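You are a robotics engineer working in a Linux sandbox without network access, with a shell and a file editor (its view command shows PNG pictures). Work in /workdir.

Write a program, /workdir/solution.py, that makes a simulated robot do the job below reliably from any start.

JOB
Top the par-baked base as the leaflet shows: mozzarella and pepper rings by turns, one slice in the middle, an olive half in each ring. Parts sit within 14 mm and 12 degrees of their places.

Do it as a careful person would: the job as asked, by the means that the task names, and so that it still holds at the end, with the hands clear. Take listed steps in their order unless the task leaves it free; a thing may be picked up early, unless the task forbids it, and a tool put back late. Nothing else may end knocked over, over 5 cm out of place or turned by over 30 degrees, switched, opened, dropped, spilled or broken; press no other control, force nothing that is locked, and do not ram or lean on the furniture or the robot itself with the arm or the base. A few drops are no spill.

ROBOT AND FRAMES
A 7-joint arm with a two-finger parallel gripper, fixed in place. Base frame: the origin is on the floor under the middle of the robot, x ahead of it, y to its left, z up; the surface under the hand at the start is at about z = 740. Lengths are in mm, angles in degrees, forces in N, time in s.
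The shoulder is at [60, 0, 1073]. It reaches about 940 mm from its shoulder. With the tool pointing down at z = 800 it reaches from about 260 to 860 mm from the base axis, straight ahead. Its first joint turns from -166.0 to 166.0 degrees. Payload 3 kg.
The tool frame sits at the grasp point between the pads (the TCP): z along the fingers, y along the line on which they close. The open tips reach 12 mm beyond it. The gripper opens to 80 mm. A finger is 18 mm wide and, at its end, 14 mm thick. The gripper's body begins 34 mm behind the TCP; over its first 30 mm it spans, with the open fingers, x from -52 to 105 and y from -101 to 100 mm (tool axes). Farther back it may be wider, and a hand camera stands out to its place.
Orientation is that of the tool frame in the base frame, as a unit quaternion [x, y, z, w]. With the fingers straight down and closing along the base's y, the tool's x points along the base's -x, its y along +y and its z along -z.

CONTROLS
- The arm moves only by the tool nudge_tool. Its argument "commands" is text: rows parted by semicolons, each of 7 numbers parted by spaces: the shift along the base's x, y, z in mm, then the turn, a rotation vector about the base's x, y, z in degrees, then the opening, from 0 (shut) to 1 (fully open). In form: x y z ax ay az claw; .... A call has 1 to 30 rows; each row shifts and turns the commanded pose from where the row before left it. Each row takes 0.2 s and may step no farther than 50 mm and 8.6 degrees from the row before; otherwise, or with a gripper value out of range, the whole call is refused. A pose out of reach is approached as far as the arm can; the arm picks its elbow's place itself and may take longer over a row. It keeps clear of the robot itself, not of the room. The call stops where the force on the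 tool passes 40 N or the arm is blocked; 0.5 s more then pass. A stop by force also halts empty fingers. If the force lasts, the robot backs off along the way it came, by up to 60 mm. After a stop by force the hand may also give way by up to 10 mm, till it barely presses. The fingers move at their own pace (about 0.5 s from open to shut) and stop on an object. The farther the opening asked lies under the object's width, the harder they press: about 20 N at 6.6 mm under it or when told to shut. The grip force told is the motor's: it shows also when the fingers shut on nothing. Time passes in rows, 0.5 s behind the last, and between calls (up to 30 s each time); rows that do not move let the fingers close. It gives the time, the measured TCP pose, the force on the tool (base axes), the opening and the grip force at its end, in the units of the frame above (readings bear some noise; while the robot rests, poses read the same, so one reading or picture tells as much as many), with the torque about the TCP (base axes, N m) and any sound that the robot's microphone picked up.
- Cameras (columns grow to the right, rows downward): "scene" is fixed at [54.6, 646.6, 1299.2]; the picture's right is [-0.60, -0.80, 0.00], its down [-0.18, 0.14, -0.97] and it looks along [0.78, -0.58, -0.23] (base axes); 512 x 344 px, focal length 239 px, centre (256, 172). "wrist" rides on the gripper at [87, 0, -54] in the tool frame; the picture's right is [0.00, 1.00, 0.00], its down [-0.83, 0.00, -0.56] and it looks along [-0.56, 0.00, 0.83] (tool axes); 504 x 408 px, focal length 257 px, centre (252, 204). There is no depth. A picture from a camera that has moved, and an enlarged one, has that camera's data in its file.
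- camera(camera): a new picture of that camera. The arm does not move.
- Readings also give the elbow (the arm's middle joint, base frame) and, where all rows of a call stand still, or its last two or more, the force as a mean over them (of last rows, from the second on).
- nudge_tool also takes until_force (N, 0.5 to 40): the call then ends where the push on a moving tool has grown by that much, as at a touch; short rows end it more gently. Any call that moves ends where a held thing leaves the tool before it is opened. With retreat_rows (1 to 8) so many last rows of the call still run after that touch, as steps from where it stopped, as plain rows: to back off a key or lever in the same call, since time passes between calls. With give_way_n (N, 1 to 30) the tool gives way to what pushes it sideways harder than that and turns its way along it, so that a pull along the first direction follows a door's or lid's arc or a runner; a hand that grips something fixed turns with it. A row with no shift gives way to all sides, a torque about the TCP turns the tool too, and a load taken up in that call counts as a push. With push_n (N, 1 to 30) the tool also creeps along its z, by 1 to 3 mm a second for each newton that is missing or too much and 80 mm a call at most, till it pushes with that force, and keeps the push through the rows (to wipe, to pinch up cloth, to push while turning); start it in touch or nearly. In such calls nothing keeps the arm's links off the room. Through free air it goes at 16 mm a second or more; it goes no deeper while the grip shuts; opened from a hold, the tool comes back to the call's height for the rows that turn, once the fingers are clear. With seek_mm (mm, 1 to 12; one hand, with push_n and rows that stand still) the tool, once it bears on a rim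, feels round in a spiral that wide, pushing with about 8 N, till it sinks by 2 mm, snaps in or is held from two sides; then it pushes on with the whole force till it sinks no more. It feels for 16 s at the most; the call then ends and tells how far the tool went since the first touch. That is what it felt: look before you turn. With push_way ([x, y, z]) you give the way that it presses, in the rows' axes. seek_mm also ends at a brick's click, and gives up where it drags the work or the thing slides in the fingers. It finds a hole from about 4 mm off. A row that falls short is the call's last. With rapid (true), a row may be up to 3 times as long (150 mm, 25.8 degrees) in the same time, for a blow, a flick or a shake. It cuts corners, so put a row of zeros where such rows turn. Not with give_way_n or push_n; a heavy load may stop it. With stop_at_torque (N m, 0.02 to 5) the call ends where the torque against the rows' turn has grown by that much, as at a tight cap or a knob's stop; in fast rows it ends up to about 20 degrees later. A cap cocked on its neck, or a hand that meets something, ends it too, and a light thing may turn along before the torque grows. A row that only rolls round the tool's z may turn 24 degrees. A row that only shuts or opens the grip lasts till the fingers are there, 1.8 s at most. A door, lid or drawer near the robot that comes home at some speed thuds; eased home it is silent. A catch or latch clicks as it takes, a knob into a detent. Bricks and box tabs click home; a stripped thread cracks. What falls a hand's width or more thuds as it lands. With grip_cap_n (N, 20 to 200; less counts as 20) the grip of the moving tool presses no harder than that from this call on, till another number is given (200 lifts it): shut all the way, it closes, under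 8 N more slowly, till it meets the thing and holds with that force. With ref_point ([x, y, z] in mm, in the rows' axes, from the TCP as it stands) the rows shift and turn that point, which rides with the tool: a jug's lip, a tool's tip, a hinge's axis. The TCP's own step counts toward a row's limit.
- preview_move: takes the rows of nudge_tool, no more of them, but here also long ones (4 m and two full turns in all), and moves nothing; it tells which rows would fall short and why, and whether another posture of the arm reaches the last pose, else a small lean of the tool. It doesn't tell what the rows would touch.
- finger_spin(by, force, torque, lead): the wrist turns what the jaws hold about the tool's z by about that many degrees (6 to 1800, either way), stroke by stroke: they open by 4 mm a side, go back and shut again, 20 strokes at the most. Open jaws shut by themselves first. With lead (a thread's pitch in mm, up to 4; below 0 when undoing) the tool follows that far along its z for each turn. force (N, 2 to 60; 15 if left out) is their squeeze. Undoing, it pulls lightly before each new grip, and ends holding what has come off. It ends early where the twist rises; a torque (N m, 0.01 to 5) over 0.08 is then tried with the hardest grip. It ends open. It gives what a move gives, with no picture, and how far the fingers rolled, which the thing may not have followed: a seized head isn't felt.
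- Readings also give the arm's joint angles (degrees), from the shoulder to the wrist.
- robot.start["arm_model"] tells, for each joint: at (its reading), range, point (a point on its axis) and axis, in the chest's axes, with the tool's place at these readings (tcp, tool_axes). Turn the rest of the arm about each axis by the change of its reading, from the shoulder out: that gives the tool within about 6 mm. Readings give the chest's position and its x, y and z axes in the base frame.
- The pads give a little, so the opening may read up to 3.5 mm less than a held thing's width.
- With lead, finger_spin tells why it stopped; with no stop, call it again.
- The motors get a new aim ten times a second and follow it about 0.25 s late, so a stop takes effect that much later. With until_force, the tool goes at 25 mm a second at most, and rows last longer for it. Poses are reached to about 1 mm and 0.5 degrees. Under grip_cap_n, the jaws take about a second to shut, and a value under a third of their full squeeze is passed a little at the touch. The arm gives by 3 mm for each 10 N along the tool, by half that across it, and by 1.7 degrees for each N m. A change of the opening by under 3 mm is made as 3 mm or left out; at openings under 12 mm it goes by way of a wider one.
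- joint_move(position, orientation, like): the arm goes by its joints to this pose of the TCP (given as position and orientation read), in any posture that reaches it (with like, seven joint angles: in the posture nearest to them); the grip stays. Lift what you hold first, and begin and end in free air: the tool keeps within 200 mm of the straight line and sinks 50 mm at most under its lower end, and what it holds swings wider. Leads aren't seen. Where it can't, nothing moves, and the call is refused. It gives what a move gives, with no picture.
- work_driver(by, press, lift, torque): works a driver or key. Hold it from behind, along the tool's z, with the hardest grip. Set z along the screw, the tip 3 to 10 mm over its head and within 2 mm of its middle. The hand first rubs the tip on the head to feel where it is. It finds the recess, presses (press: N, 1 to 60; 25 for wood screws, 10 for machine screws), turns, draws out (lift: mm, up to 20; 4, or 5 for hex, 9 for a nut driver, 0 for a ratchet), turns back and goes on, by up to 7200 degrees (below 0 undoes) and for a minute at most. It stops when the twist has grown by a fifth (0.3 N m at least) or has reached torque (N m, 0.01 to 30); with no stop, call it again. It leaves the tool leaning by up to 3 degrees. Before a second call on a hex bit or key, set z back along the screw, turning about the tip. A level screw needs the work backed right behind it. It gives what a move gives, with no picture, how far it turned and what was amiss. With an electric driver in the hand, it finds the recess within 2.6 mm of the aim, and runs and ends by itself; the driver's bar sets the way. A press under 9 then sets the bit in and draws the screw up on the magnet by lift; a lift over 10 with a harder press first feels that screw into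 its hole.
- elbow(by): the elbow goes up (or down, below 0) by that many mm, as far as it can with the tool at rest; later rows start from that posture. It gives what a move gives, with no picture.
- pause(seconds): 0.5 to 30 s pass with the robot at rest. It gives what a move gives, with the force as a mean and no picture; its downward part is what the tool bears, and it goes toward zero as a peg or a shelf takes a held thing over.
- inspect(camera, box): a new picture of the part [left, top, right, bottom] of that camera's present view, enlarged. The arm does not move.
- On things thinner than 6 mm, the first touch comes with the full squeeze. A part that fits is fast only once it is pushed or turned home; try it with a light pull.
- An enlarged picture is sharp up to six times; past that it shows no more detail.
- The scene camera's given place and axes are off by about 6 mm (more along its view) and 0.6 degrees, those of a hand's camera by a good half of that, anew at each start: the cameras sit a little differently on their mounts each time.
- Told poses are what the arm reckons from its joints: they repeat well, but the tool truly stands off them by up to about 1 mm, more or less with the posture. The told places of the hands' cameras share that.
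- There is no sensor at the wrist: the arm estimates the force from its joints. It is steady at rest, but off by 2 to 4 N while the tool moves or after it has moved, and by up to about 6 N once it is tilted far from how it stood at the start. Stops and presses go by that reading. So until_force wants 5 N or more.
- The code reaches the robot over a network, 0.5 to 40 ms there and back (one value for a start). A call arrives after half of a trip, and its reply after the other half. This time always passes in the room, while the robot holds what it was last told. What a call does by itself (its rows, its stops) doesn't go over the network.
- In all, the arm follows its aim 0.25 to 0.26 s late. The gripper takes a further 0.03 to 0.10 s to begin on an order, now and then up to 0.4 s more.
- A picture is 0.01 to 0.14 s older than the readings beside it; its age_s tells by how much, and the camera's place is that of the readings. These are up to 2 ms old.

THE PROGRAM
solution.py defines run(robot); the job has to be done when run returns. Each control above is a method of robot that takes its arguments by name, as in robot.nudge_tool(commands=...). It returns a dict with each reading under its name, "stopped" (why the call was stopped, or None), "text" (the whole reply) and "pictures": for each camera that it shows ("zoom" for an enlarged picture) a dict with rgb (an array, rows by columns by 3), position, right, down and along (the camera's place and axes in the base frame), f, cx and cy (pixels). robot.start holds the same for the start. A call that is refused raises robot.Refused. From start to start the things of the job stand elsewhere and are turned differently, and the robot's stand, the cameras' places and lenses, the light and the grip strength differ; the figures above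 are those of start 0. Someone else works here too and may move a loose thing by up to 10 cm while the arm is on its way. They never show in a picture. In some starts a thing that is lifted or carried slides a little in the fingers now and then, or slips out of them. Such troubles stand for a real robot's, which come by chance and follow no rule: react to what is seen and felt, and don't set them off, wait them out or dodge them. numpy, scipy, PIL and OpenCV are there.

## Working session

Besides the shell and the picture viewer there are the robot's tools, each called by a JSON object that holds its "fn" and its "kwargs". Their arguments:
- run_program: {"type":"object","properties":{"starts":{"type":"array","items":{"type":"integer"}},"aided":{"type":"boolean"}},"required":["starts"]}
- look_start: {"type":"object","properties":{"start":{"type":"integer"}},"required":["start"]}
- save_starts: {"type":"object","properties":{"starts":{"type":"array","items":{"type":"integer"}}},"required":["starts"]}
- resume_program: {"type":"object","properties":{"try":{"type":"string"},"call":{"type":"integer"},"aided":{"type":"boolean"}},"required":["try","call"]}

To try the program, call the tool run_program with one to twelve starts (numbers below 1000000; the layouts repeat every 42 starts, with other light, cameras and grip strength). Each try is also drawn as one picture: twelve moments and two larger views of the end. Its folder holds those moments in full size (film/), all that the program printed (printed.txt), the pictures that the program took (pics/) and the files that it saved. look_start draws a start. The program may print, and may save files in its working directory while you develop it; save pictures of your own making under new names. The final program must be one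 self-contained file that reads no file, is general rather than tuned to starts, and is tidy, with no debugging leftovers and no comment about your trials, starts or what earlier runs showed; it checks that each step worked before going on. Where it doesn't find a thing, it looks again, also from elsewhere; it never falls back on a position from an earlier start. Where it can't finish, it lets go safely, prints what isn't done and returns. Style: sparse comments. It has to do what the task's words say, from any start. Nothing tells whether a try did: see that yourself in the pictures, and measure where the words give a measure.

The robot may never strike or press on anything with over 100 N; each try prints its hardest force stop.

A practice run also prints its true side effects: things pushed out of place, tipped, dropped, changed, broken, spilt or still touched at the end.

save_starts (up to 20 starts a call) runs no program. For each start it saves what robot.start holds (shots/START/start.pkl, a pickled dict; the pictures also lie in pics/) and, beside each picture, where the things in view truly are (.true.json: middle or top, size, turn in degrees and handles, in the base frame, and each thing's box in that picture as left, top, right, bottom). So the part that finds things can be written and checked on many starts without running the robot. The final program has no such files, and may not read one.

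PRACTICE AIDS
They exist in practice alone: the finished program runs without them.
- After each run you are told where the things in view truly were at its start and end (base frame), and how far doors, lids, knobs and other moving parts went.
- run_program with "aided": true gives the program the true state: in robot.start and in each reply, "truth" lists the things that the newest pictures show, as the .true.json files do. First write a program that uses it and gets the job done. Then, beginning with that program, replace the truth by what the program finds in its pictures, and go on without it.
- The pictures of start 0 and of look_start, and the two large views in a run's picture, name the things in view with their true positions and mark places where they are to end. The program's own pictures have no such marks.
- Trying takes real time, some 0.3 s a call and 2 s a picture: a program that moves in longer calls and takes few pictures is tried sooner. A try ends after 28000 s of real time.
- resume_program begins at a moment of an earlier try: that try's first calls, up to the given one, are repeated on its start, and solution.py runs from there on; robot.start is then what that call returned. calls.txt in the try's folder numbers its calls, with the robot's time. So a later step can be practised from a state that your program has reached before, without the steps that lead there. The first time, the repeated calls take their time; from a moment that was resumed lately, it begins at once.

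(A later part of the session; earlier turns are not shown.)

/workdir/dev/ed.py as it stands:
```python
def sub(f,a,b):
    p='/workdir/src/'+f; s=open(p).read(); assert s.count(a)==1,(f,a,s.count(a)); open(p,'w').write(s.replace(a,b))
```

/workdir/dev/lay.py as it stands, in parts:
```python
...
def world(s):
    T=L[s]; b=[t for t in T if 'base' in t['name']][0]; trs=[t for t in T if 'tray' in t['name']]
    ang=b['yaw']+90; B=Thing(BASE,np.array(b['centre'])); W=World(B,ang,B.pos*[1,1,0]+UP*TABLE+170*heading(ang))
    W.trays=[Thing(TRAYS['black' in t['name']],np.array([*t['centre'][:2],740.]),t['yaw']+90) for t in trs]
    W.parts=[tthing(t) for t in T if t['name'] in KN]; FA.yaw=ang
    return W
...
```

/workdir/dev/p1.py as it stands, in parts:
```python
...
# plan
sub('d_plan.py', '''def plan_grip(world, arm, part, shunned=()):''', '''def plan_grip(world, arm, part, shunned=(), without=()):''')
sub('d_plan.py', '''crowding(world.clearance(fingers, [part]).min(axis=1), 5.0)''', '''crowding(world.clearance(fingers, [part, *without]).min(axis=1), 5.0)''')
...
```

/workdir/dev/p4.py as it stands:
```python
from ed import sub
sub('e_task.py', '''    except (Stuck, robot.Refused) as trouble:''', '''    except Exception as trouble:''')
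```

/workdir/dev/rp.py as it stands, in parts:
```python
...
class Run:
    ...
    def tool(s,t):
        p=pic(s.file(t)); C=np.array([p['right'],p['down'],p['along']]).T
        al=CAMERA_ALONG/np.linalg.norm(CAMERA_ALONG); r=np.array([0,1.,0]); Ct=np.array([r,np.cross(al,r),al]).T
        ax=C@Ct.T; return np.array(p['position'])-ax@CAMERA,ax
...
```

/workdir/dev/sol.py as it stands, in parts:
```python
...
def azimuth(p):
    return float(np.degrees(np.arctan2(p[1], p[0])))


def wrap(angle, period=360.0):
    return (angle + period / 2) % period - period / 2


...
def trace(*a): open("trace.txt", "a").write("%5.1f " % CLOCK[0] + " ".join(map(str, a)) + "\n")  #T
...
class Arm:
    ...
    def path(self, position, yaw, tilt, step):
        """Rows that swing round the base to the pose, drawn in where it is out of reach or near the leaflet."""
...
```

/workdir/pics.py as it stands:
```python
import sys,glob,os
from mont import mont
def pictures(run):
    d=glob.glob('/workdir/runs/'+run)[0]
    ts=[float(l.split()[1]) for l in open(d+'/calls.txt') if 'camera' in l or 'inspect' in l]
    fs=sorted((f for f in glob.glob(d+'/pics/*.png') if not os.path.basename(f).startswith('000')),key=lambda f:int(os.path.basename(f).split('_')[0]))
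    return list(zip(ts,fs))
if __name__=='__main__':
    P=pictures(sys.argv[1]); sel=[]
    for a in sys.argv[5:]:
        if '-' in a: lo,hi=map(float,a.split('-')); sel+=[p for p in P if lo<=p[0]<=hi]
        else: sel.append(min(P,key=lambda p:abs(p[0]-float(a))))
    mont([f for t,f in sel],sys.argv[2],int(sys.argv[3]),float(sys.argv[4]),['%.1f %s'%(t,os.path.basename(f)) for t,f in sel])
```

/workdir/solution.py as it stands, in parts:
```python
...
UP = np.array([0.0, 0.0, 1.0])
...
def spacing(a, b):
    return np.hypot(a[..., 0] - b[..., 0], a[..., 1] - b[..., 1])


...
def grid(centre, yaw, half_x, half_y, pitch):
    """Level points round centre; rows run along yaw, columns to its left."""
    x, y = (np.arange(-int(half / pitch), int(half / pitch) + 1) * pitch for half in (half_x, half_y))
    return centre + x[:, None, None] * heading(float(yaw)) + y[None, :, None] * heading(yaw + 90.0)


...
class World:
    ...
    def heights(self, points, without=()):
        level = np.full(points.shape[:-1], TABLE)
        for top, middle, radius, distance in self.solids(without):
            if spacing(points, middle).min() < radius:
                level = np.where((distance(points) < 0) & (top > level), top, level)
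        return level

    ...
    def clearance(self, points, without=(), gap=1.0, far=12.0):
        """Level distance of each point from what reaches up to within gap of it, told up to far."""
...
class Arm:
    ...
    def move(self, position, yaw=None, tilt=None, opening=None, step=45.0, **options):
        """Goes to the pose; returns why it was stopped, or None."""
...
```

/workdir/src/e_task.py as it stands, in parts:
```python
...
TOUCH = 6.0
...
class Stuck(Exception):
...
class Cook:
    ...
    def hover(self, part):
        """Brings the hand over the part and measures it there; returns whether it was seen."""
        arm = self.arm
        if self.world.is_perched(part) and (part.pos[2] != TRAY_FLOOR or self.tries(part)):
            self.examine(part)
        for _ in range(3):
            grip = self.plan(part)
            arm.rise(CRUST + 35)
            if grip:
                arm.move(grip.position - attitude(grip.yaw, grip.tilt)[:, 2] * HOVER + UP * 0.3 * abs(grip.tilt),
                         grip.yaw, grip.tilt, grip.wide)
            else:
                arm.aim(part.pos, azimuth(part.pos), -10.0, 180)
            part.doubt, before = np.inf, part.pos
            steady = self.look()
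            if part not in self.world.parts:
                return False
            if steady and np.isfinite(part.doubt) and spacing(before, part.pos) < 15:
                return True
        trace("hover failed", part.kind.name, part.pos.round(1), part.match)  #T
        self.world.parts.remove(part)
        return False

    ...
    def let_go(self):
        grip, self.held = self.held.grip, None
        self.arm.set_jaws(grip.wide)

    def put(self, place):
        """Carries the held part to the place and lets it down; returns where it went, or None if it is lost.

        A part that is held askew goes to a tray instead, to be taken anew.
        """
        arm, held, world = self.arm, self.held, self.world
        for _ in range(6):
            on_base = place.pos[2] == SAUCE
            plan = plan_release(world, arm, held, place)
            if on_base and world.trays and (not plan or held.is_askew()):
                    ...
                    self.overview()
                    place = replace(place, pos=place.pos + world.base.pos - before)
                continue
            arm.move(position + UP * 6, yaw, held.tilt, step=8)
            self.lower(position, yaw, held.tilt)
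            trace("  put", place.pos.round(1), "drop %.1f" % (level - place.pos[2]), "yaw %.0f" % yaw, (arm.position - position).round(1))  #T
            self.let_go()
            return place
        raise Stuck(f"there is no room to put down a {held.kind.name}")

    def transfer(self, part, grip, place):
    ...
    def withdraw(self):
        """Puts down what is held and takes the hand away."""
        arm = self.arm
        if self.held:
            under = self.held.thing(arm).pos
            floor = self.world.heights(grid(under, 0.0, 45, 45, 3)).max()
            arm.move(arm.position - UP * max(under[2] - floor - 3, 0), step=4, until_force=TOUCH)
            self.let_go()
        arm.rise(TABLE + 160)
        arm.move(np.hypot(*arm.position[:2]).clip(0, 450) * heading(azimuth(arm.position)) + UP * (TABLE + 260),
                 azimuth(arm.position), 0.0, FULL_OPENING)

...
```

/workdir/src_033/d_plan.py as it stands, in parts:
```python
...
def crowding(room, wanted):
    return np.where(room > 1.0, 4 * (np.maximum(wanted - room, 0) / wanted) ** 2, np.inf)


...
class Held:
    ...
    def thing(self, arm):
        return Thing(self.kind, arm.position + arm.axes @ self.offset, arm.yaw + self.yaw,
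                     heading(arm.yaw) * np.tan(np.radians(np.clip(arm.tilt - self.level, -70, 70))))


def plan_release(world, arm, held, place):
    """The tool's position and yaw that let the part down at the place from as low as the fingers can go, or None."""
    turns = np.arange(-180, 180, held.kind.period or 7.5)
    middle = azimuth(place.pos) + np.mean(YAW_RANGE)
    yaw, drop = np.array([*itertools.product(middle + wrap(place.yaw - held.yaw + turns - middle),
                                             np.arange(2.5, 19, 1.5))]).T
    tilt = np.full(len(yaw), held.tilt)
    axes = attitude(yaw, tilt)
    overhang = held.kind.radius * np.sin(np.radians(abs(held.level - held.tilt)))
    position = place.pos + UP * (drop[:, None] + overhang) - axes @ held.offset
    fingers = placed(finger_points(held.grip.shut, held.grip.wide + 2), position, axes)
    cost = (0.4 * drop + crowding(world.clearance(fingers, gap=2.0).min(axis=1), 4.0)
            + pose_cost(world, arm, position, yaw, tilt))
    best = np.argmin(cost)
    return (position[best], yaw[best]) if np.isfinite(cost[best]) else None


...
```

View /tmp/z.png

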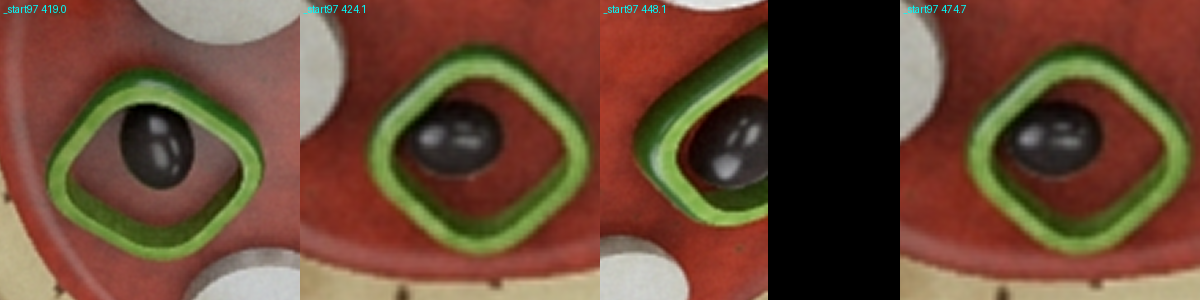

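{"fn": "run_program", "kwargs": {"starts": [119,120,121,123,124,125,128,129,130,131,132,133]}}

```text
start 119: the program ran to its end; ended at 316 s after 244 calls; force stops 0; side effects: none; picture: runs/037_start119/film.png
truly, at the start (base frame, mm): mozzarella slice middle [575.0, 213.0, 749.0], turned -97.0 degrees; mozzarella slice middle [627.0, 302.0, 749.0], turned 55.0 degrees; mozzarella slice middle [685.0, 224.0, 749.0], turned -166.0 degrees; mozzarella slice middle [713.0, 305.0, 749.0], turned 173.0 degrees; mozzarella slice middle [758.0, 227.0, 749.0], turned -160.0 degrees; green pepper ring middle [752.0, -250.0, 748.0], turned 44.0 degrees; green pepper ring middle [752.0, -330.0, 748.0], turned 92.0 degrees; green pepper ring middle [672.0, -250.0, 748.0], turned 26.0 degrees; green pepper ring middle [672.0, -330.0, 748.0], turned 17.0 degrees; black olive half middle [609.0, -255.0, 749.0], turned 178.0 degrees; black olive half middle [609.0, -325.0, 749.0], turned 168.0 degrees; black olive half middle [567.0, -219.0, 749.0], turned -71.0 degrees; black olive half middle [567.0, -336.0, 749.0], turned -47.0 degrees; par-baked base middle [662.0, -20.0, 759.0], turned -90.0 degrees; round serving board middle [662.0, -20.0, 746.0], turned -90.0 degrees; black tray middle [672.0, 264.0, 745.0], turned -88.0 degrees
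truly, at the end (base frame, mm): mozzarella slice middle [609.0, 33.0, 764.0], turned -148.0 degrees; mozzarella slice middle [716.0, 33.0, 764.0], turned 34.0 degrees; mozzarella slice middle [662.0, -21.0, 764.0], turned 175.0 degrees; mozzarella slice middle [608.0, -75.0, 764.0], turned 159.0 degrees; mozzarella slice middle [718.0, -73.0, 764.0], turned 148.0 degrees; green pepper ring middle [662.0, 55.0, 763.0], turned 92.0 degrees; green pepper ring middle [587.0, -22.0, 763.0], turned 91.0 degrees; green pepper ring middle [739.0, -21.0, 763.0], turned 91.0 degrees; green pepper ring middle [664.0, -96.0, 763.0], turned 1.0 degrees; black olive half middle [740.0, -21.0, 764.0], turned -88.0 degrees; black olive half middle [664.0, 55.0, 764.0], turned -88.0 degrees; black olive half middle [665.0, -97.0, 764.0], turned -89.0 degrees; black olive half middle [588.0, -22.0, 764.0], turned -89.0 degrees; par-baked base middle [662.0, -20.0, 759.0], turned -90.0 degrees; round serving board middle [662.0, -20.0, 746.0], turned -90.0 degrees; white tray middle [667.0, -290.0, 745.0], turned -90.0 degrees

start 120: the program ran to its end; ended at 331 s after 262 calls; force stops 0; side effects: none; picture: runs/037_start120/film.png
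truly, at the start (base frame, mm): mozzarella slice middle [572.0, 322.0, 749.0], turned -46.0 degrees; mozzarella slice middle [615.0, 401.0, 749.0], turned 52.0 degrees; mozzarella slice middle [657.0, 320.0, 749.0], turned 8.0 degrees; mozzarella slice middle [701.0, 400.0, 749.0], turned 170.0 degrees; mozzarella slice middle [742.0, 319.0, 749.0], turned -163.0 degrees; green pepper ring middle [758.0, -167.0, 748.0], turned 46.0 degrees; green pepper ring middle [760.0, -247.0, 748.0], turned 93.0 degrees; green pepper ring middle [678.0, -169.0, 748.0], turned 27.0 degrees; green pepper ring middle [680.0, -249.0, 748.0], turned 19.0 degrees; black olive half middle [616.0, -204.0, 749.0], turned -149.0 degrees; black olive half middle [617.0, -246.0, 749.0], turned 170.0 degrees; black olive half middle [582.0, -132.0, 749.0], turned -50.0 degrees; black olive half middle [575.0, -247.0, 749.0], turned 167.0 degrees; par-baked base middle [662.0, 80.0, 759.0], turned -90.0 degrees; round serving board middle [662.0, 80.0, 746.0], turned -90.0 degrees; white tray middle [674.0, -209.0, 745.0], turned -88.0 degrees
truly, at the end (base frame, mm): mozzarella slice middle [713.0, 136.0, 764.0], turned -59.0 degrees; mozzarella slice middle [661.0, 80.0, 764.0], turned 31.0 degrees; mozzarella slice middle [607.0, 132.0, 764.0], turned -55.0 degrees; mozzarella slice middle [717.0, 28.0, 764.0], turned 105.0 degrees; mozzarella slice middle [608.0, 25.0, 764.0], turned -176.0 degrees; green pepper ring middle [660.0, 158.0, 763.0], turned 92.0 degrees; green pepper ring middle [586.0, 79.0, 763.0], turned 92.0 degrees; green pepper ring middle [663.0, 5.0, 763.0], turned 92.0 degrees; green pepper ring middle [737.0, 83.0, 763.0], turned 2.0 degrees; black olive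 half middle [659.0, 157.0, 764.0], turned -86.0 degrees; black olive half middle [737.0, 82.0, 764.0], turned -85.0 degrees; black olive half middle [663.0, 6.0, 764.0], turned -85.0 degrees; black olive half middle [584.0, 79.0, 764.0], turned -88.0 degrees; par-baked base middle [662.0, 80.0, 759.0], turned -90.0 degrees; round serving board middle [662.0, 80.0, 746.0], turned -90.0 degrees; white tray middle [674.0, -209.0, 745.0], turned -88.0 degrees

start 121: the program ran to its end; ended at 346 s after 277 calls; force stops 0; side effects: none; picture: runs/037_start121/film.png
truly, at the start (base frame, mm): mozzarella slice middle [590.0, 199.0, 749.0], turned -40.0 degrees; mozzarella slice middle [603.0, 277.0, 749.0], turned -70.0 degrees; mozzarella slice middle [674.0, 207.0, 749.0], turned 14.0 degrees; mozzarella slice middle [710.0, 290.0, 749.0], turned 176.0 degrees; mozzarella slice middle [747.0, 220.0, 749.0], turned -2.0 degrees; green pepper ring middle [752.0, -250.0, 748.0], turned 45.0 degrees; green pepper ring middle [752.0, -330.0, 748.0], turned 92.0 degrees; green pepper ring middle [672.0, -250.0, 748.0], turned 26.0 degrees; green pepper ring middle [672.0, -330.0, 748.0], turned 17.0 degrees; black olive half middle [609.0, -255.0, 749.0], turned 178.0 degrees; black olive half middle [578.0, -216.0, 749.0], turned -95.0 degrees; par-baked base middle [662.0, -20.0, 759.0], turned -90.0 degrees; black tray middle [671.0, 247.0, 745.0], turned -85.0 degrees; round serving board middle [662.0, -20.0, 746.0], turned -90.0 degrees
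truly, at the end (base frame, mm): mozzarella slice middle [716.0, -73.0, 764.0], turned -100.0 degrees; mozzarella slice middle [716.0, 33.0, 764.0], turned -93.0 degrees; mozzarella slice middle [662.0, -21.0, 764.0], turned 0.0 degrees; mozzarella slice middle [609.0, -75.0, 764.0], turned 162.0 degrees; mozzarella slice middle [607.0, 34.0, 764.0], turned -69.0 degrees; green pepper ring middle [664.0, 56.0, 763.0], turned 91.0 degrees; green pepper ring middle [588.0, -21.0, 763.0], turned 90.0 degrees; green pepper ring middle [663.0, -95.0, 763.0], turned 0.0 degrees; green pepper ring middle [739.0, -20.0, 763.0], turned 0.0 degrees; black olive half middle [664.0, 56.0, 764.0], turned -90.0 degrees; black olive half middle [664.0, -97.0, 764.0], turned -89.0 degrees; black olive half middle [740.0, -21.0, 764.0], turned -89.0 degrees; black olive half middle [588.0, -21.0, 764.0], turned 88.0 degrees; par-baked base middle [662.0, -20.0, 759.0], turned -90.0 degrees; round serving board middle [662.0, -20.0, 746.0], turned -90.0 degrees; black tray middle [671.0, 247.0, 745.0], turned -85.0 degrees

start 123: the program ran to its end; ended at 351 s after 281 calls; force stops 0; side effects: none; picture: runs/037_start123/film.png
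truly, at the start (base frame, mm): mozzarella slice middle [637.0, 172.0, 749.0], turned -41.0 degrees; mozzarella slice middle [673.0, 254.0, 749.0], turned 57.0 degrees; mozzarella slice middle [722.0, 178.0, 749.0], turned 13.0 degrees; mozzarella slice middle [759.0, 261.0, 749.0], turned 175.0 degrees; mozzarella slice middle [807.0, 184.0, 749.0], turned -158.0 degrees; green pepper ring middle [800.0, -305.0, 748.0], turned 46.0 degrees; green pepper ring middle [802.0, -385.0, 748.0], turned 93.0 degrees; green pepper ring middle [720.0, -307.0, 748.0], turned 27.0 degrees; green pepper ring middle [722.0, -387.0, 748.0], turned 18.0 degrees; black tray middle [719.0, 218.0, 745.0], turned -86.0 degrees; par-baked base middle [712.0, -70.0, 759.0], turned -90.0 degrees; round serving board middle [712.0, -70.0, 746.0], turned -90.0 degrees
truly, at the end (base frame, mm): mozzarella slice middle [766.0, -124.0, 764.0], turned -93.0 degrees; mozzarella slice middle [767.0, -16.0, 764.0], turned 34.0 degrees; mozzarella slice middle [658.0, -17.0, 764.0], turned -11.0 degrees; mozzarella slice middle [712.0, -70.0, 764.0], turned 153.0 degrees; mozzarella slice middle [659.0, -123.0, 764.0], turned -165.0 degrees; green pepper ring middle [789.0, -68.0, 763.0], turned 90.0 degrees; green pepper ring middle [712.0, -146.0, 763.0], turned 1.0 degrees; green pepper ring middle [636.0, -69.0, 763.0], turned 90.0 degrees; green pepper ring middle [713.0, 8.0, 763.0], turned 0.0 degrees; black olive half middle [711.0, 7.0, 764.0], turned -90.0 degrees; black olive half middle [788.0, -68.0, 764.0], turned -88.0 degrees; black olive half middle [711.0, -146.0, 764.0], turned -88.0 degrees; black olive half middle [635.0, -69.0, 764.0], turned -91.0 degrees; par-baked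 base middle [712.0, -70.0, 759.0], turned -90.0 degrees; round serving board middle [712.0, -70.0, 746.0], turned -90.0 degrees

start 124: the program ran to its end; ended at 365 s after 282 calls; force stops 0; side effects: none; picture: runs/037_start124/film.png
truly, at the start (base frame, mm): mozzarella slice middle [583.0, 206.0, 749.0], turned -43.0 degrees; mozzarella slice middle [622.0, 288.0, 749.0], turned 55.0 degrees; mozzarella slice middle [668.0, 209.0, 749.0], turned 12.0 degrees; mozzarella slice middle [707.0, 291.0, 749.0], turned 173.0 degrees; mozzarella slice middle [753.0, 213.0, 749.0], turned -160.0 degrees; green pepper ring middle [774.0, -224.0, 748.0], turned -44.0 degrees; green pepper ring middle [759.0, -338.0, 748.0], turned -135.0 degrees; green pepper ring middle [672.0, -250.0, 748.0], turned 26.0 degrees; green pepper ring middle [672.0, -330.0, 748.0], turned 17.0 degrees; black olive half middle [609.0, -255.0, 749.0], turned 178.0 degrees; black olive half middle [609.0, -361.0, 749.0], turned -116.0 degrees; black olive half middle [545.0, -281.0, 749.0], turned 53.0 degrees; black olive half middle [567.0, -325.0, 749.0], turned 165.0 degrees; par-baked base middle [662.0, -20.0, 759.0], turned -90.0 degrees; round serving board middle [662.0, -20.0, 746.0], turned -90.0 degrees
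truly, at the end (base frame, mm): mozzarella slice middle [715.0, -74.0, 764.0], turned -102.0 degrees; mozzarella slice middle [663.0, -21.0, 764.0], turned 34.0 degrees; mozzarella slice middle [718.0, 33.0, 764.0], turned -5.0 degrees; mozzarella slice middle [610.0, 32.0, 764.0], turned 113.0 degrees; mozzarella slice middle [610.0, -75.0, 764.0], turned -168.0 degrees; green pepper ring middle [664.0, -96.0, 763.0], turned -1.0 degrees; green pepper ring middle [741.0, -21.0, 763.0], turned -90.0 degrees; green pepper ring middle [663.0, 56.0, 763.0], turned 0.0 degrees; green pepper ring middle [588.0, -21.0, 763.0], turned 0.0 degrees; black olive half middle [664.0, 56.0, 764.0], turned -88.0 degrees; black olive half middle [588.0, -20.0, 764.0], turned -90.0 degrees; black olive half middle [665.0, -99.0, 764.0], turned -90.0 degrees; black olive half middle [741.0, -21.0, 764.0], turned -87.0 degrees; par-baked base middle [662.0, -20.0, 759.0], turned -90.0 degrees; round serving board middle [662.0, -20.0, 746.0], turned -90.0 degrees; white tray middle [669.0, -291.0, 745.0], turned -90.0 degrees
Stopped: there is no room to put down a olive half.
Not done: 1 x olive half not in place.

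start 125: the program ran to its end; ended at 343 s after 268 calls; force stops 0; side effects: none; picture: runs/037_start125/film.png
truly, at the start (base frame, mm): mozzarella slice middle [194.0, 691.0, 749.0], turned 4.0 degrees; mozzarella slice middle [162.0, 775.0, 749.0], turned 102.0 degrees; mozzarella slice middle [250.0, 755.0, 749.0], turned 58.0 degrees; mozzarella slice middle [219.0, 840.0, 749.0], turned -140.0 degrees; mozzarella slice middle [307.0, 819.0, 749.0], turned -113.0 degrees; green pepper ring middle [637.0, 499.0, 748.0], turned 92.0 degrees; green pepper ring middle [696.0, 445.0, 748.0], turned 139.0 degrees; green pepper ring middle [583.0, 440.0, 748.0], turned 73.0 degrees; green pepper ring middle [642.0, 386.0, 748.0], turned 65.0 degrees; black olive half middle [544.0, 390.0, 749.0], turned -134.0 degrees; black olive half middle [596.0, 343.0, 749.0], turned -144.0 degrees; black olive half middle [543.0, 318.0, 749.0], turned -49.0 degrees; black olive half middle [566.0, 287.0, 749.0], turned 38.0 degrees; black tray middle [220.0, 781.0, 745.0], turned -41.0 degrees; par-baked base middle [412.0, 595.0, 759.0], turned -45.0 degrees
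truly, at the end (base frame, mm): mozzarella slice middle [485.0, 593.0, 764.0], turned -58.0 degrees; mozzarella slice middle [409.0, 519.0, 764.0], turned 78.0 degrees; mozzarella slice middle [413.0, 595.0, 764.0], turned 52.0 degrees; mozzarella slice middle [335.0, 599.0, 764.0], turned 144.0 degrees; mozzarella slice middle [414.0, 670.0, 764.0], turned -123.0 degrees; green pepper ring middle [361.0, 651.0, 763.0], turned 134.0 degrees; green pepper ring middle [357.0, 543.0, 763.0], turned 134.0 degrees; green pepper ring middle [464.0, 540.0, 763.0], turned 134.0 degrees; green pepper ring middle [468.0, 651.0, 763.0], turned 43.0 degrees; black olive half middle [362.0, 651.0, 764.0], turned -45.0 degrees; black olive half middle [469.0, 651.0, 764.0], turned -45.0 degrees; black olive half middle [465.0, 541.0, 764.0], turned -46.0 degrees; black olive half middle [357.0, 544.0, 764.0], turned 133.0 degrees; par-baked base middle [412.0, 595.0, 759.0], turned -45.0 degrees; round serving board middle [412.0, 595.0, 746.0], turned -45.0 degrees; white tray middle [609.0, 410.0, 745.0], turned -42.0 degrees

start 128: the program ran to its end; ended at 349 s after 280 calls; force stops 0; side effects: none; picture: runs/037_start128/film.png
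truly, at the start (base frame, mm): mozzarella slice middle [620.0, 199.0, 749.0], turned -116.0 degrees; mozzarella slice middle [671.0, 285.0, 749.0], turned 60.0 degrees; mozzarella slice middle [722.0, 210.0, 749.0], turned 16.0 degrees; mozzarella slice middle [756.0, 294.0, 749.0], turned 178.0 degrees; mozzarella slice middle [807.0, 220.0, 749.0], turned -155.0 degrees; green pepper ring middle [802.0, -250.0, 748.0], turned 44.0 degrees; green pepper ring middle [802.0, -330.0, 748.0], turned 92.0 degrees; green pepper ring middle [722.0, -250.0, 748.0], turned 26.0 degrees; green pepper ring middle [722.0, -330.0, 748.0], turned 17.0 degrees; black olive half middle [654.0, -270.0, 749.0], turned 59.0 degrees; black olive half middle [659.0, -325.0, 749.0], turned 168.0 degrees; black olive half middle [621.0, -213.0, 749.0], turned -154.0 degrees; black olive half middle [608.0, -344.0, 749.0], turned -73.0 degrees; par-baked base middle [712.0, -20.0, 759.0], turned -90.0 degrees; round serving board middle [712.0, -20.0, 746.0], turned -90.0 degrees; white tray middle [717.0, -290.0, 745.0], turned -90.0 degrees
truly, at the end (base frame, mm): mozzarella slice middle [767.0, -76.0, 764.0], turned -169.0 degrees; mozzarella slice middle [766.0, 32.0, 764.0], turned 45.0 degrees; mozzarella slice middle [658.0, 31.0, 764.0], turned -36.0 degrees; mozzarella slice middle [658.0, -76.0, 764.0], turned 163.0 degrees; mozzarella slice middle [712.0, -21.0, 764.0], turned -165.0 degrees; green pepper ring middle [788.0, -21.0, 763.0], turned 90.0 degrees; green pepper ring middle [713.0, -97.0, 763.0], turned 0.0 degrees; green pepper ring middle [713.0, 55.0, 763.0], turned 91.0 degrees; green pepper ring middle [635.0, -22.0, 763.0], turned -1.0 degrees; black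 olive half middle [787.0, -20.0, 764.0], turned 91.0 degrees; black olive half middle [712.0, 54.0, 764.0], turned -90.0 degrees; black olive half middle [712.0, -97.0, 764.0], turned -88.0 degrees; black olive half middle [635.0, -23.0, 764.0], turned -89.0 degrees; par-baked base middle [712.0, -20.0, 759.0], turned -90.0 degrees; round serving board middle [712.0, -20.0, 746.0], turned -90.0 degrees

start 129: the program ran to its end; ended at 318 s after 247 calls; force stops 0; side effects: none; picture: runs/037_start129/film.png
truly, at the start (base frame, mm): mozzarella slice middle [590.0, 207.0, 749.0], turned -32.0 degrees; mozzarella slice middle [613.0, 295.0, 749.0], turned 66.0 degrees; mozzarella slice middle [673.0, 226.0, 749.0], turned 22.0 degrees; mozzarella slice middle [697.0, 314.0, 749.0], turned -176.0 degrees; mozzarella slice middle [755.0, 245.0, 749.0], turned -149.0 degrees; green pepper ring middle [765.0, -266.0, 748.0], turned 41.0 degrees; green pepper ring middle [760.0, -346.0, 748.0], turned 88.0 degrees; green pepper ring middle [686.0, -261.0, 748.0], turned 22.0 degrees; green pepper ring middle [680.0, -340.0, 748.0], turned 13.0 degrees; black olive half middle [622.0, -261.0, 749.0], turned 174.0 degrees; black olive half middle [618.0, -331.0, 749.0], turned 164.0 degrees; black olive half middle [569.0, -251.0, 749.0], turned -7.0 degrees; black olive half middle [565.0, -315.0, 749.0], turned -164.0 degrees; par-baked base middle [662.0, -20.0, 759.0], turned -90.0 degrees; round serving board middle [662.0, -20.0, 746.0], turned -90.0 degrees; black tray middle [664.0, 265.0, 745.0], turned -77.0 degrees
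truly, at the end (base frame, mm): mozzarella slice middle [717.0, -74.0, 764.0], turned -92.0 degrees; mozzarella slice middle [715.0, 33.0, 764.0], turned 43.0 degrees; mozzarella slice middle [662.0, -20.0, 764.0], turned 7.0 degrees; mozzarella slice middle [608.0, -74.0, 764.0], turned 161.0 degrees; mozzarella slice middle [610.0, 34.0, 764.0], turned 150.0 degrees; green pepper ring middle [663.0, 55.0, 763.0], turned 90.0 degrees; green pepper ring middle [587.0, -19.0, 763.0], turned 89.0 degrees; green pepper ring middle [740.0, -20.0, 763.0], turned 0.0 degrees; green pepper ring middle [663.0, -96.0, 763.0], turned 0.0 degrees; black olive half middle [664.0, 56.0, 764.0], turned -89.0 degrees; black olive half middle [588.0, -19.0, 764.0], turned -92.0 degrees; black olive half middle [740.0, -20.0, 764.0], turned 90.0 degrees; black olive half middle [664.0, -96.0, 764.0], turned -87.0 degrees; par-baked base middle [662.0, -20.0, 759.0], turned -90.0 degrees; round serving board middle [662.0, -20.0, 746.0], turned -90.0 degrees; black tray middle [664.0, 265.0, 745.0], turned -77.0 degrees

start 130: the program ran to its end; ended at 379 s after 298 calls; force stops 0; side effects: none; picture: runs/037_start130/film.png
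truly, at the start (base frame, mm): mozzarella slice middle [619.0, 328.0, 749.0], turned -53.0 degrees; mozzarella slice middle [672.0, 401.0, 749.0], turned 45.0 degrees; mozzarella slice middle [704.0, 316.0, 749.0], turned 1.0 degrees; mozzarella slice middle [757.0, 389.0, 749.0], turned 163.0 degrees; mozzarella slice middle [788.0, 304.0, 749.0], turned -170.0 degrees; green pepper ring middle [800.0, -147.0, 748.0], turned 46.0 degrees; green pepper ring middle [811.0, -243.0, 748.0], turned -25.0 degrees; green pepper ring middle [720.0, -149.0, 748.0], turned 27.0 degrees; green pepper ring middle [722.0, -229.0, 748.0], turned 19.0 degrees; black olive half middle [657.0, -156.0, 749.0], turned 180.0 degrees; black olive half middle [659.0, -226.0, 749.0], turned 170.0 degrees; black olive half middle [569.0, -205.0, 745.0], turned -61.0 degrees; black olive half middle [617.0, -227.0, 749.0], turned 167.0 degrees; par-baked base middle [712.0, 80.0, 759.0], turned -90.0 degrees; round serving board middle [712.0, 80.0, 746.0], turned -90.0 degrees
truly, at the end (base frame, mm): mozzarella slice middle [767.0, 28.0, 764.0], turned -100.0 degrees; mozzarella slice middle [661.0, 27.0, 764.0], turned 29.0 degrees; mozzarella slice middle [766.0, 135.0, 764.0], turned 19.0 degrees; mozzarella slice middle [657.0, 134.0, 764.0], turned 104.0 degrees; mozzarella slice middle [712.0, 80.0, 764.0], turned 177.0 degrees; green pepper ring middle [711.0, 157.0, 763.0], turned 91.0 degrees; green pepper ring middle [714.0, 5.0, 763.0], turned 1.0 degrees; green pepper ring middle [788.0, 82.0, 763.0], turned 90.0 degrees; green pepper ring middle [636.0, 79.0, 763.0], turned 1.0 degrees; black olive half middle [710.0, 156.0, 764.0], turned -90.0 degrees; black olive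 half middle [788.0, 80.0, 764.0], turned -88.0 degrees; black olive half middle [714.0, 4.0, 764.0], turned -88.0 degrees; black olive half middle [636.0, 78.0, 764.0], turned -91.0 degrees; par-baked base middle [712.0, 80.0, 759.0], turned -90.0 degrees; round serving board middle [712.0, 80.0, 746.0], turned -90.0 degrees; white tray middle [716.0, -189.0, 745.0], turned -88.0 degrees

start 131: the program ran to its end; ended at 339 s after 260 calls; force stops 0; side effects: none; picture: runs/037_start131/film.png
truly, at the start (base frame, mm): mozzarella slice middle [178.0, 706.0, 749.0], turned 2.0 degrees; mozzarella slice middle [148.0, 792.0, 749.0], turned 100.0 degrees; mozzarella slice middle [236.0, 769.0, 749.0], turned 56.0 degrees; mozzarella slice middle [207.0, 854.0, 749.0], turned -142.0 degrees; mozzarella slice middle [294.0, 831.0, 749.0], turned -115.0 degrees; green pepper ring middle [633.0, 531.0, 748.0], turned -112.0 degrees; green pepper ring middle [699.0, 454.0, 748.0], turned 136.0 degrees; green pepper ring middle [586.0, 455.0, 748.0], turned 70.0 degrees; green pepper ring middle [642.0, 398.0, 748.0], turned 61.0 degrees; black olive half middle [544.0, 408.0, 749.0], turned -138.0 degrees; black olive half middle [593.0, 358.0, 749.0], turned -147.0 degrees; black olive half middle [516.0, 355.0, 749.0], turned 59.0 degrees; black olive half middle [563.0, 328.0, 749.0], turned -150.0 degrees; par-baked base middle [412.0, 595.0, 759.0], turned -45.0 degrees; round serving board middle [412.0, 595.0, 746.0], turned -45.0 degrees; black tray middle [207.0, 796.0, 745.0], turned -43.0 degrees
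truly, at the end (base frame, mm): mozzarella slice middle [487.0, 595.0, 764.0], turned -66.0 degrees; mozzarella slice middle [412.0, 596.0, 764.0], turned 85.0 degrees; mozzarella slice middle [410.0, 519.0, 764.0], turned 41.0 degrees; mozzarella slice middle [335.0, 595.0, 764.0], turned 106.0 degrees; mozzarella slice middle [412.0, 672.0, 764.0], turned -122.0 degrees; green pepper ring middle [466.0, 541.0, 763.0], turned -136.0 degrees; green pepper ring middle [465.0, 650.0, 763.0], turned -135.0 degrees; green pepper ring middle [357.0, 650.0, 763.0], turned 45.0 degrees; green pepper ring middle [357.0, 542.0, 763.0], turned 44.0 degrees; black olive half middle [465.0, 649.0, 764.0], turned -42.0 degrees; black olive half middle [357.0, 542.0, 764.0], turned -45.0 degrees; black olive half middle [465.0, 540.0, 764.0], turned 139.0 degrees; black olive half middle [358.0, 648.0, 764.0], turned -45.0 degrees; par-baked base middle [412.0, 595.0, 759.0], turned -45.0 degrees; round serving board middle [412.0, 595.0, 746.0], turned -45.0 degrees; white tray middle [610.0, 423.0, 745.0], turned -46.0 degrees

start 132: the program ran to its end; ended at 333 s after 259 calls; force stops 0; side effects: none; picture: runs/037_start132/film.png
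truly, at the start (base frame, mm): mozzarella slice middle [336.0, 568.0, 749.0], turned 1.0 degrees; mozzarella slice middle [308.0, 654.0, 749.0], turned 99.0 degrees; mozzarella slice middle [395.0, 629.0, 749.0], turned 55.0 degrees; mozzarella slice middle [381.0, 723.0, 749.0], turned -145.0 degrees; mozzarella slice middle [455.0, 690.0, 749.0], turned -116.0 degrees; green pepper ring middle [786.0, 386.0, 748.0], turned -119.0 degrees; green pepper ring middle [843.0, 313.0, 748.0], turned 139.0 degrees; green pepper ring middle [730.0, 309.0, 748.0], turned 73.0 degrees; green pepper ring middle [789.0, 255.0, 748.0], turned 64.0 degrees; black olive half middle [691.0, 260.0, 749.0], turned -135.0 degrees; black olive half middle [742.0, 212.0, 749.0], turned -145.0 degrees; black olive half middle [664.0, 211.0, 749.0], turned 49.0 degrees; black olive half middle [734.0, 162.0, 749.0], turned -78.0 degrees
truly, at the end (base frame, mm): mozzarella slice middle [555.0, 529.0, 764.0], turned -12.0 degrees; mozzarella slice middle [630.0, 453.0, 764.0], turned 36.0 degrees; mozzarella slice middle [553.0, 377.0, 764.0], turned 47.0 degrees; mozzarella slice middle [554.0, 453.0, 764.0], turned -168.0 degrees; mozzarella slice middle [478.0, 453.0, 764.0], turned -169.0 degrees; green pepper ring middle [608.0, 399.0, 763.0], turned -135.0 degrees; green pepper ring middle [606.0, 507.0, 763.0], turned 135.0 degrees; green pepper ring middle [501.0, 401.0, 763.0], turned 135.0 degrees; green pepper ring middle [500.0, 508.0, 763.0], turned 136.0 degrees; black olive half middle [608.0, 507.0, 764.0], turned -44.0 degrees; black olive half middle [500.0, 508.0, 764.0], turned -45.0 degrees; black olive half middle [501.0, 400.0, 764.0], turned 134.0 degrees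; black olive half middle [607.0, 399.0, 764.0], turned -45.0 degrees; par-baked base middle [553.0, 454.0, 759.0], turned -45.0 degrees; round serving board middle [553.0, 454.0, 746.0], turned -45.0 degrees

start 133: the program ran to its end; ended at 372 s after 280 calls; force stops 0; side effects: none; picture: runs/037_start133/film.png
truly, at the start (base frame, mm): mozzarella slice middle [630.0, 169.0, 749.0], turned -39.0 degrees; mozzarella slice middle [663.0, 253.0, 749.0], turned 59.0 degrees; mozzarella slice middle [714.0, 178.0, 749.0], turned 15.0 degrees; mozzarella slice middle [748.0, 263.0, 749.0], turned 177.0 degrees; mozzarella slice middle [799.0, 188.0, 749.0], turned -156.0 degrees; green pepper ring middle [807.0, -305.0, 748.0], turned 39.0 degrees; green pepper ring middle [817.0, -405.0, 748.0], turned -45.0 degrees; green pepper ring middle [727.0, -298.0, 748.0], turned 20.0 degrees; green pepper ring middle [720.0, -378.0, 748.0], turned 12.0 degrees; black tray middle [710.0, 218.0, 745.0], turned -84.0 degrees
truly, at the end (base frame, mm): mozzarella slice middle [658.0, -17.0, 764.0], turned -99.0 degrees; mozzarella slice middle [765.0, -16.0, 764.0], turned 44.0 degrees; mozzarella slice middle [712.0, -72.0, 764.0], turned 2.0 degrees; mozzarella slice middle [765.0, -123.0, 764.0], turned 118.0 degrees; mozzarella slice middle [659.0, -125.0, 764.0], turned -163.0 degrees; green pepper ring middle [790.0, -69.0, 763.0], turned 90.0 degrees; green pepper ring middle [714.0, -146.0, 763.0], turned 1.0 degrees; green pepper ring middle [713.0, 5.0, 763.0], turned 90.0 degrees; green pepper ring middle [637.0, -71.0, 763.0], turned 1.0 degrees; black olive half middle [714.0, 6.0, 764.0], turned 89.0 degrees; black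 olive half middle [790.0, -71.0, 764.0], turned -89.0 degrees; black olive half middle [638.0, -70.0, 764.0], turned -90.0 degrees; black olive half middle [715.0, -145.0, 764.0], turned -88.0 degrees; par-baked base middle [712.0, -70.0, 759.0], turned -90.0 degrees; round serving board middle [712.0, -70.0, 746.0], turned -90.0 degrees
```

```bash
cd /workdir; tail -42 runs/037_start124/calls.txt | awk '{printf "%s:%s:%s ",$1,$2,substr($4,1,4)}'; echo; python3 - <<'EOF'
import sys; sys.path[:0]=['/workdir','/workdir/dev']
from rp import *
P=pictures('037_start124')
r=Run.__new__(Run); r.P=P
for t,f in P[-18:]:
    if 'wrist' in f:
        p,ax=r.tool(t); print(t,f[-14:],p.round(1),'yaw %.1f'%wrap(azimuth(ax[:,1])-90),'tilt %.1f'%np.degrees(np.arccos(-ax[2,2])))
    else: print(t,f[-14:])
EOF
```

```text
241:311.2:came 242:311.2:insp 243:312.4:nudg 244:312.4:came 245:312.4:insp 246:313.9:nudg 247:315.0:nudg 248:316.1:nudg 249:317.2:nudg 250:318.3:nudg 251:318.3:came 252:321.1:nudg 253:321.1:came 254:323.0:nudg 255:323.0:came 256:325.0:nudg 257:326.1:nudg 258:327.6:nudg 259:327.6:came 260:327.6:insp 261:329.7:nudg 262:329.7:came 263:329.7:insp 264:335.3:nudg 265:335.3:came 266:335.3:insp 267:341.1:nudg 268:341.1:came 269:341.1:insp 270:346.6:nudg 271:346.6:came 272:346.6:insp 273:352.2:nudg 274:352.2:came 275:352.2:insp 276:357.8:nudg 277:357.8:came 278:357.8:insp 279:359.1:nudg 280:360.2:nudg 281:361.9:nudg 282:364.9:nudg 
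312.4 s/278_zoom.png
318.3 /284_wrist.png [ 603.3 -265.9  830. ] yaw 1.2 tilt nan
321.1 /286_wrist.png [ 602.  -265.   826.3] yaw 51.6 tilt 0.5
323.0 /288_wrist.png [ 600.4 -266.   774.8] yaw 52.8 tilt nan
327.6 /292_wrist.png [ 600.7 -265.6  793.8] yaw 52.8 tilt 0.8
327.6 s/293_zoom.png
329.7 /296_wrist.png [666.  -96.9 795.4] yaw 91.1 tilt 0.8
329.7 s/297_zoom.png
335.3 /299_wrist.png [ 665.5 -100.8  792.8] yaw -88.9 tilt 0.4
335.3 s/300_zoom.png
341.1 /302_wrist.png [666.  -97.5 794.6] yaw 90.4 tilt nan
341.1 s/303_zoom.png
346.6 /306_wrist.png [ 665.8 -101.   795. ] yaw -89.2 tilt 0.6
346.6 s/307_zoom.png
352.2 /309_wrist.png [665.5 -99.9 795. ] yaw 93.7 tilt nan
352.2 s/310_zoom.png
357.8 /312_wrist.png [ 665.5 -101.1  794.7] yaw -88.7 tilt 0.6
357.8 s/313_zoom.png<stdin>:7: RuntimeWarning: invalid value encountered in arccos
```

```bash
cd /workdir/dev; cat > p5.py <<'EOF'
from ed import sub
sub('d_plan.py', '''    cost = (0.4 * drop + crowding(world.clearance(fingers, gap=2.0).min(axis=1), 4.0)
''', '''    swings_round = (np.abs(yaw - arm.yaw) > 20) * (spacing(arm.position, place.pos) < 30)
    cost = (0.4 * drop + 4 * swings_round + crowding(world.clearance(fingers, gap=2.0).min(axis=1), 4.0)
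''')
sub('e_task.py', '''        raise Stuck(f"there is no room to put down a {held.kind.name}")
''', '''        trace("  set down")  #T
        self.set_down()
        return None
''')
sub('e_task.py', '''    def put(self, place):
''', '''    def set_down(self):
        """Lets the held part down where the hand is."""
        arm = self.arm
        under = self.held.thing(arm).pos
        floor = self.world.heights(grid(under, 0.0, 45, 45, 3)).max()
        arm.move(arm.position - UP * max(under[2] - floor - 3, 0), step=4, until_force=TOUCH)
        self.let_go()

    def put(self, place):
''')
sub('e_task.py', '''        """Puts down what is held and takes the hand away."""
        arm = self.arm
        if self.held:
            under = self.held.thing(arm).pos
            floor = self.world.heights(grid(under, 0.0, 45, 45, 3)).max()
            arm.move(arm.position - UP * max(under[2] - floor - 3, 0), step=4, until_force=TOUCH)
            self.let_go()
''', '''        arm = self.arm
        if self.held:
            self.set_down()
''')
sub('e_task.py', '''returns where it went, or None if it is lost.''', '''returns where it went, or None if that failed.''')
EOF
python3 p5.py; python3 build.py dev; awk 'length>120 && !/#T/' ../solution.py | wc -l; cp -r ../src ../src_038
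```

```text
0
```

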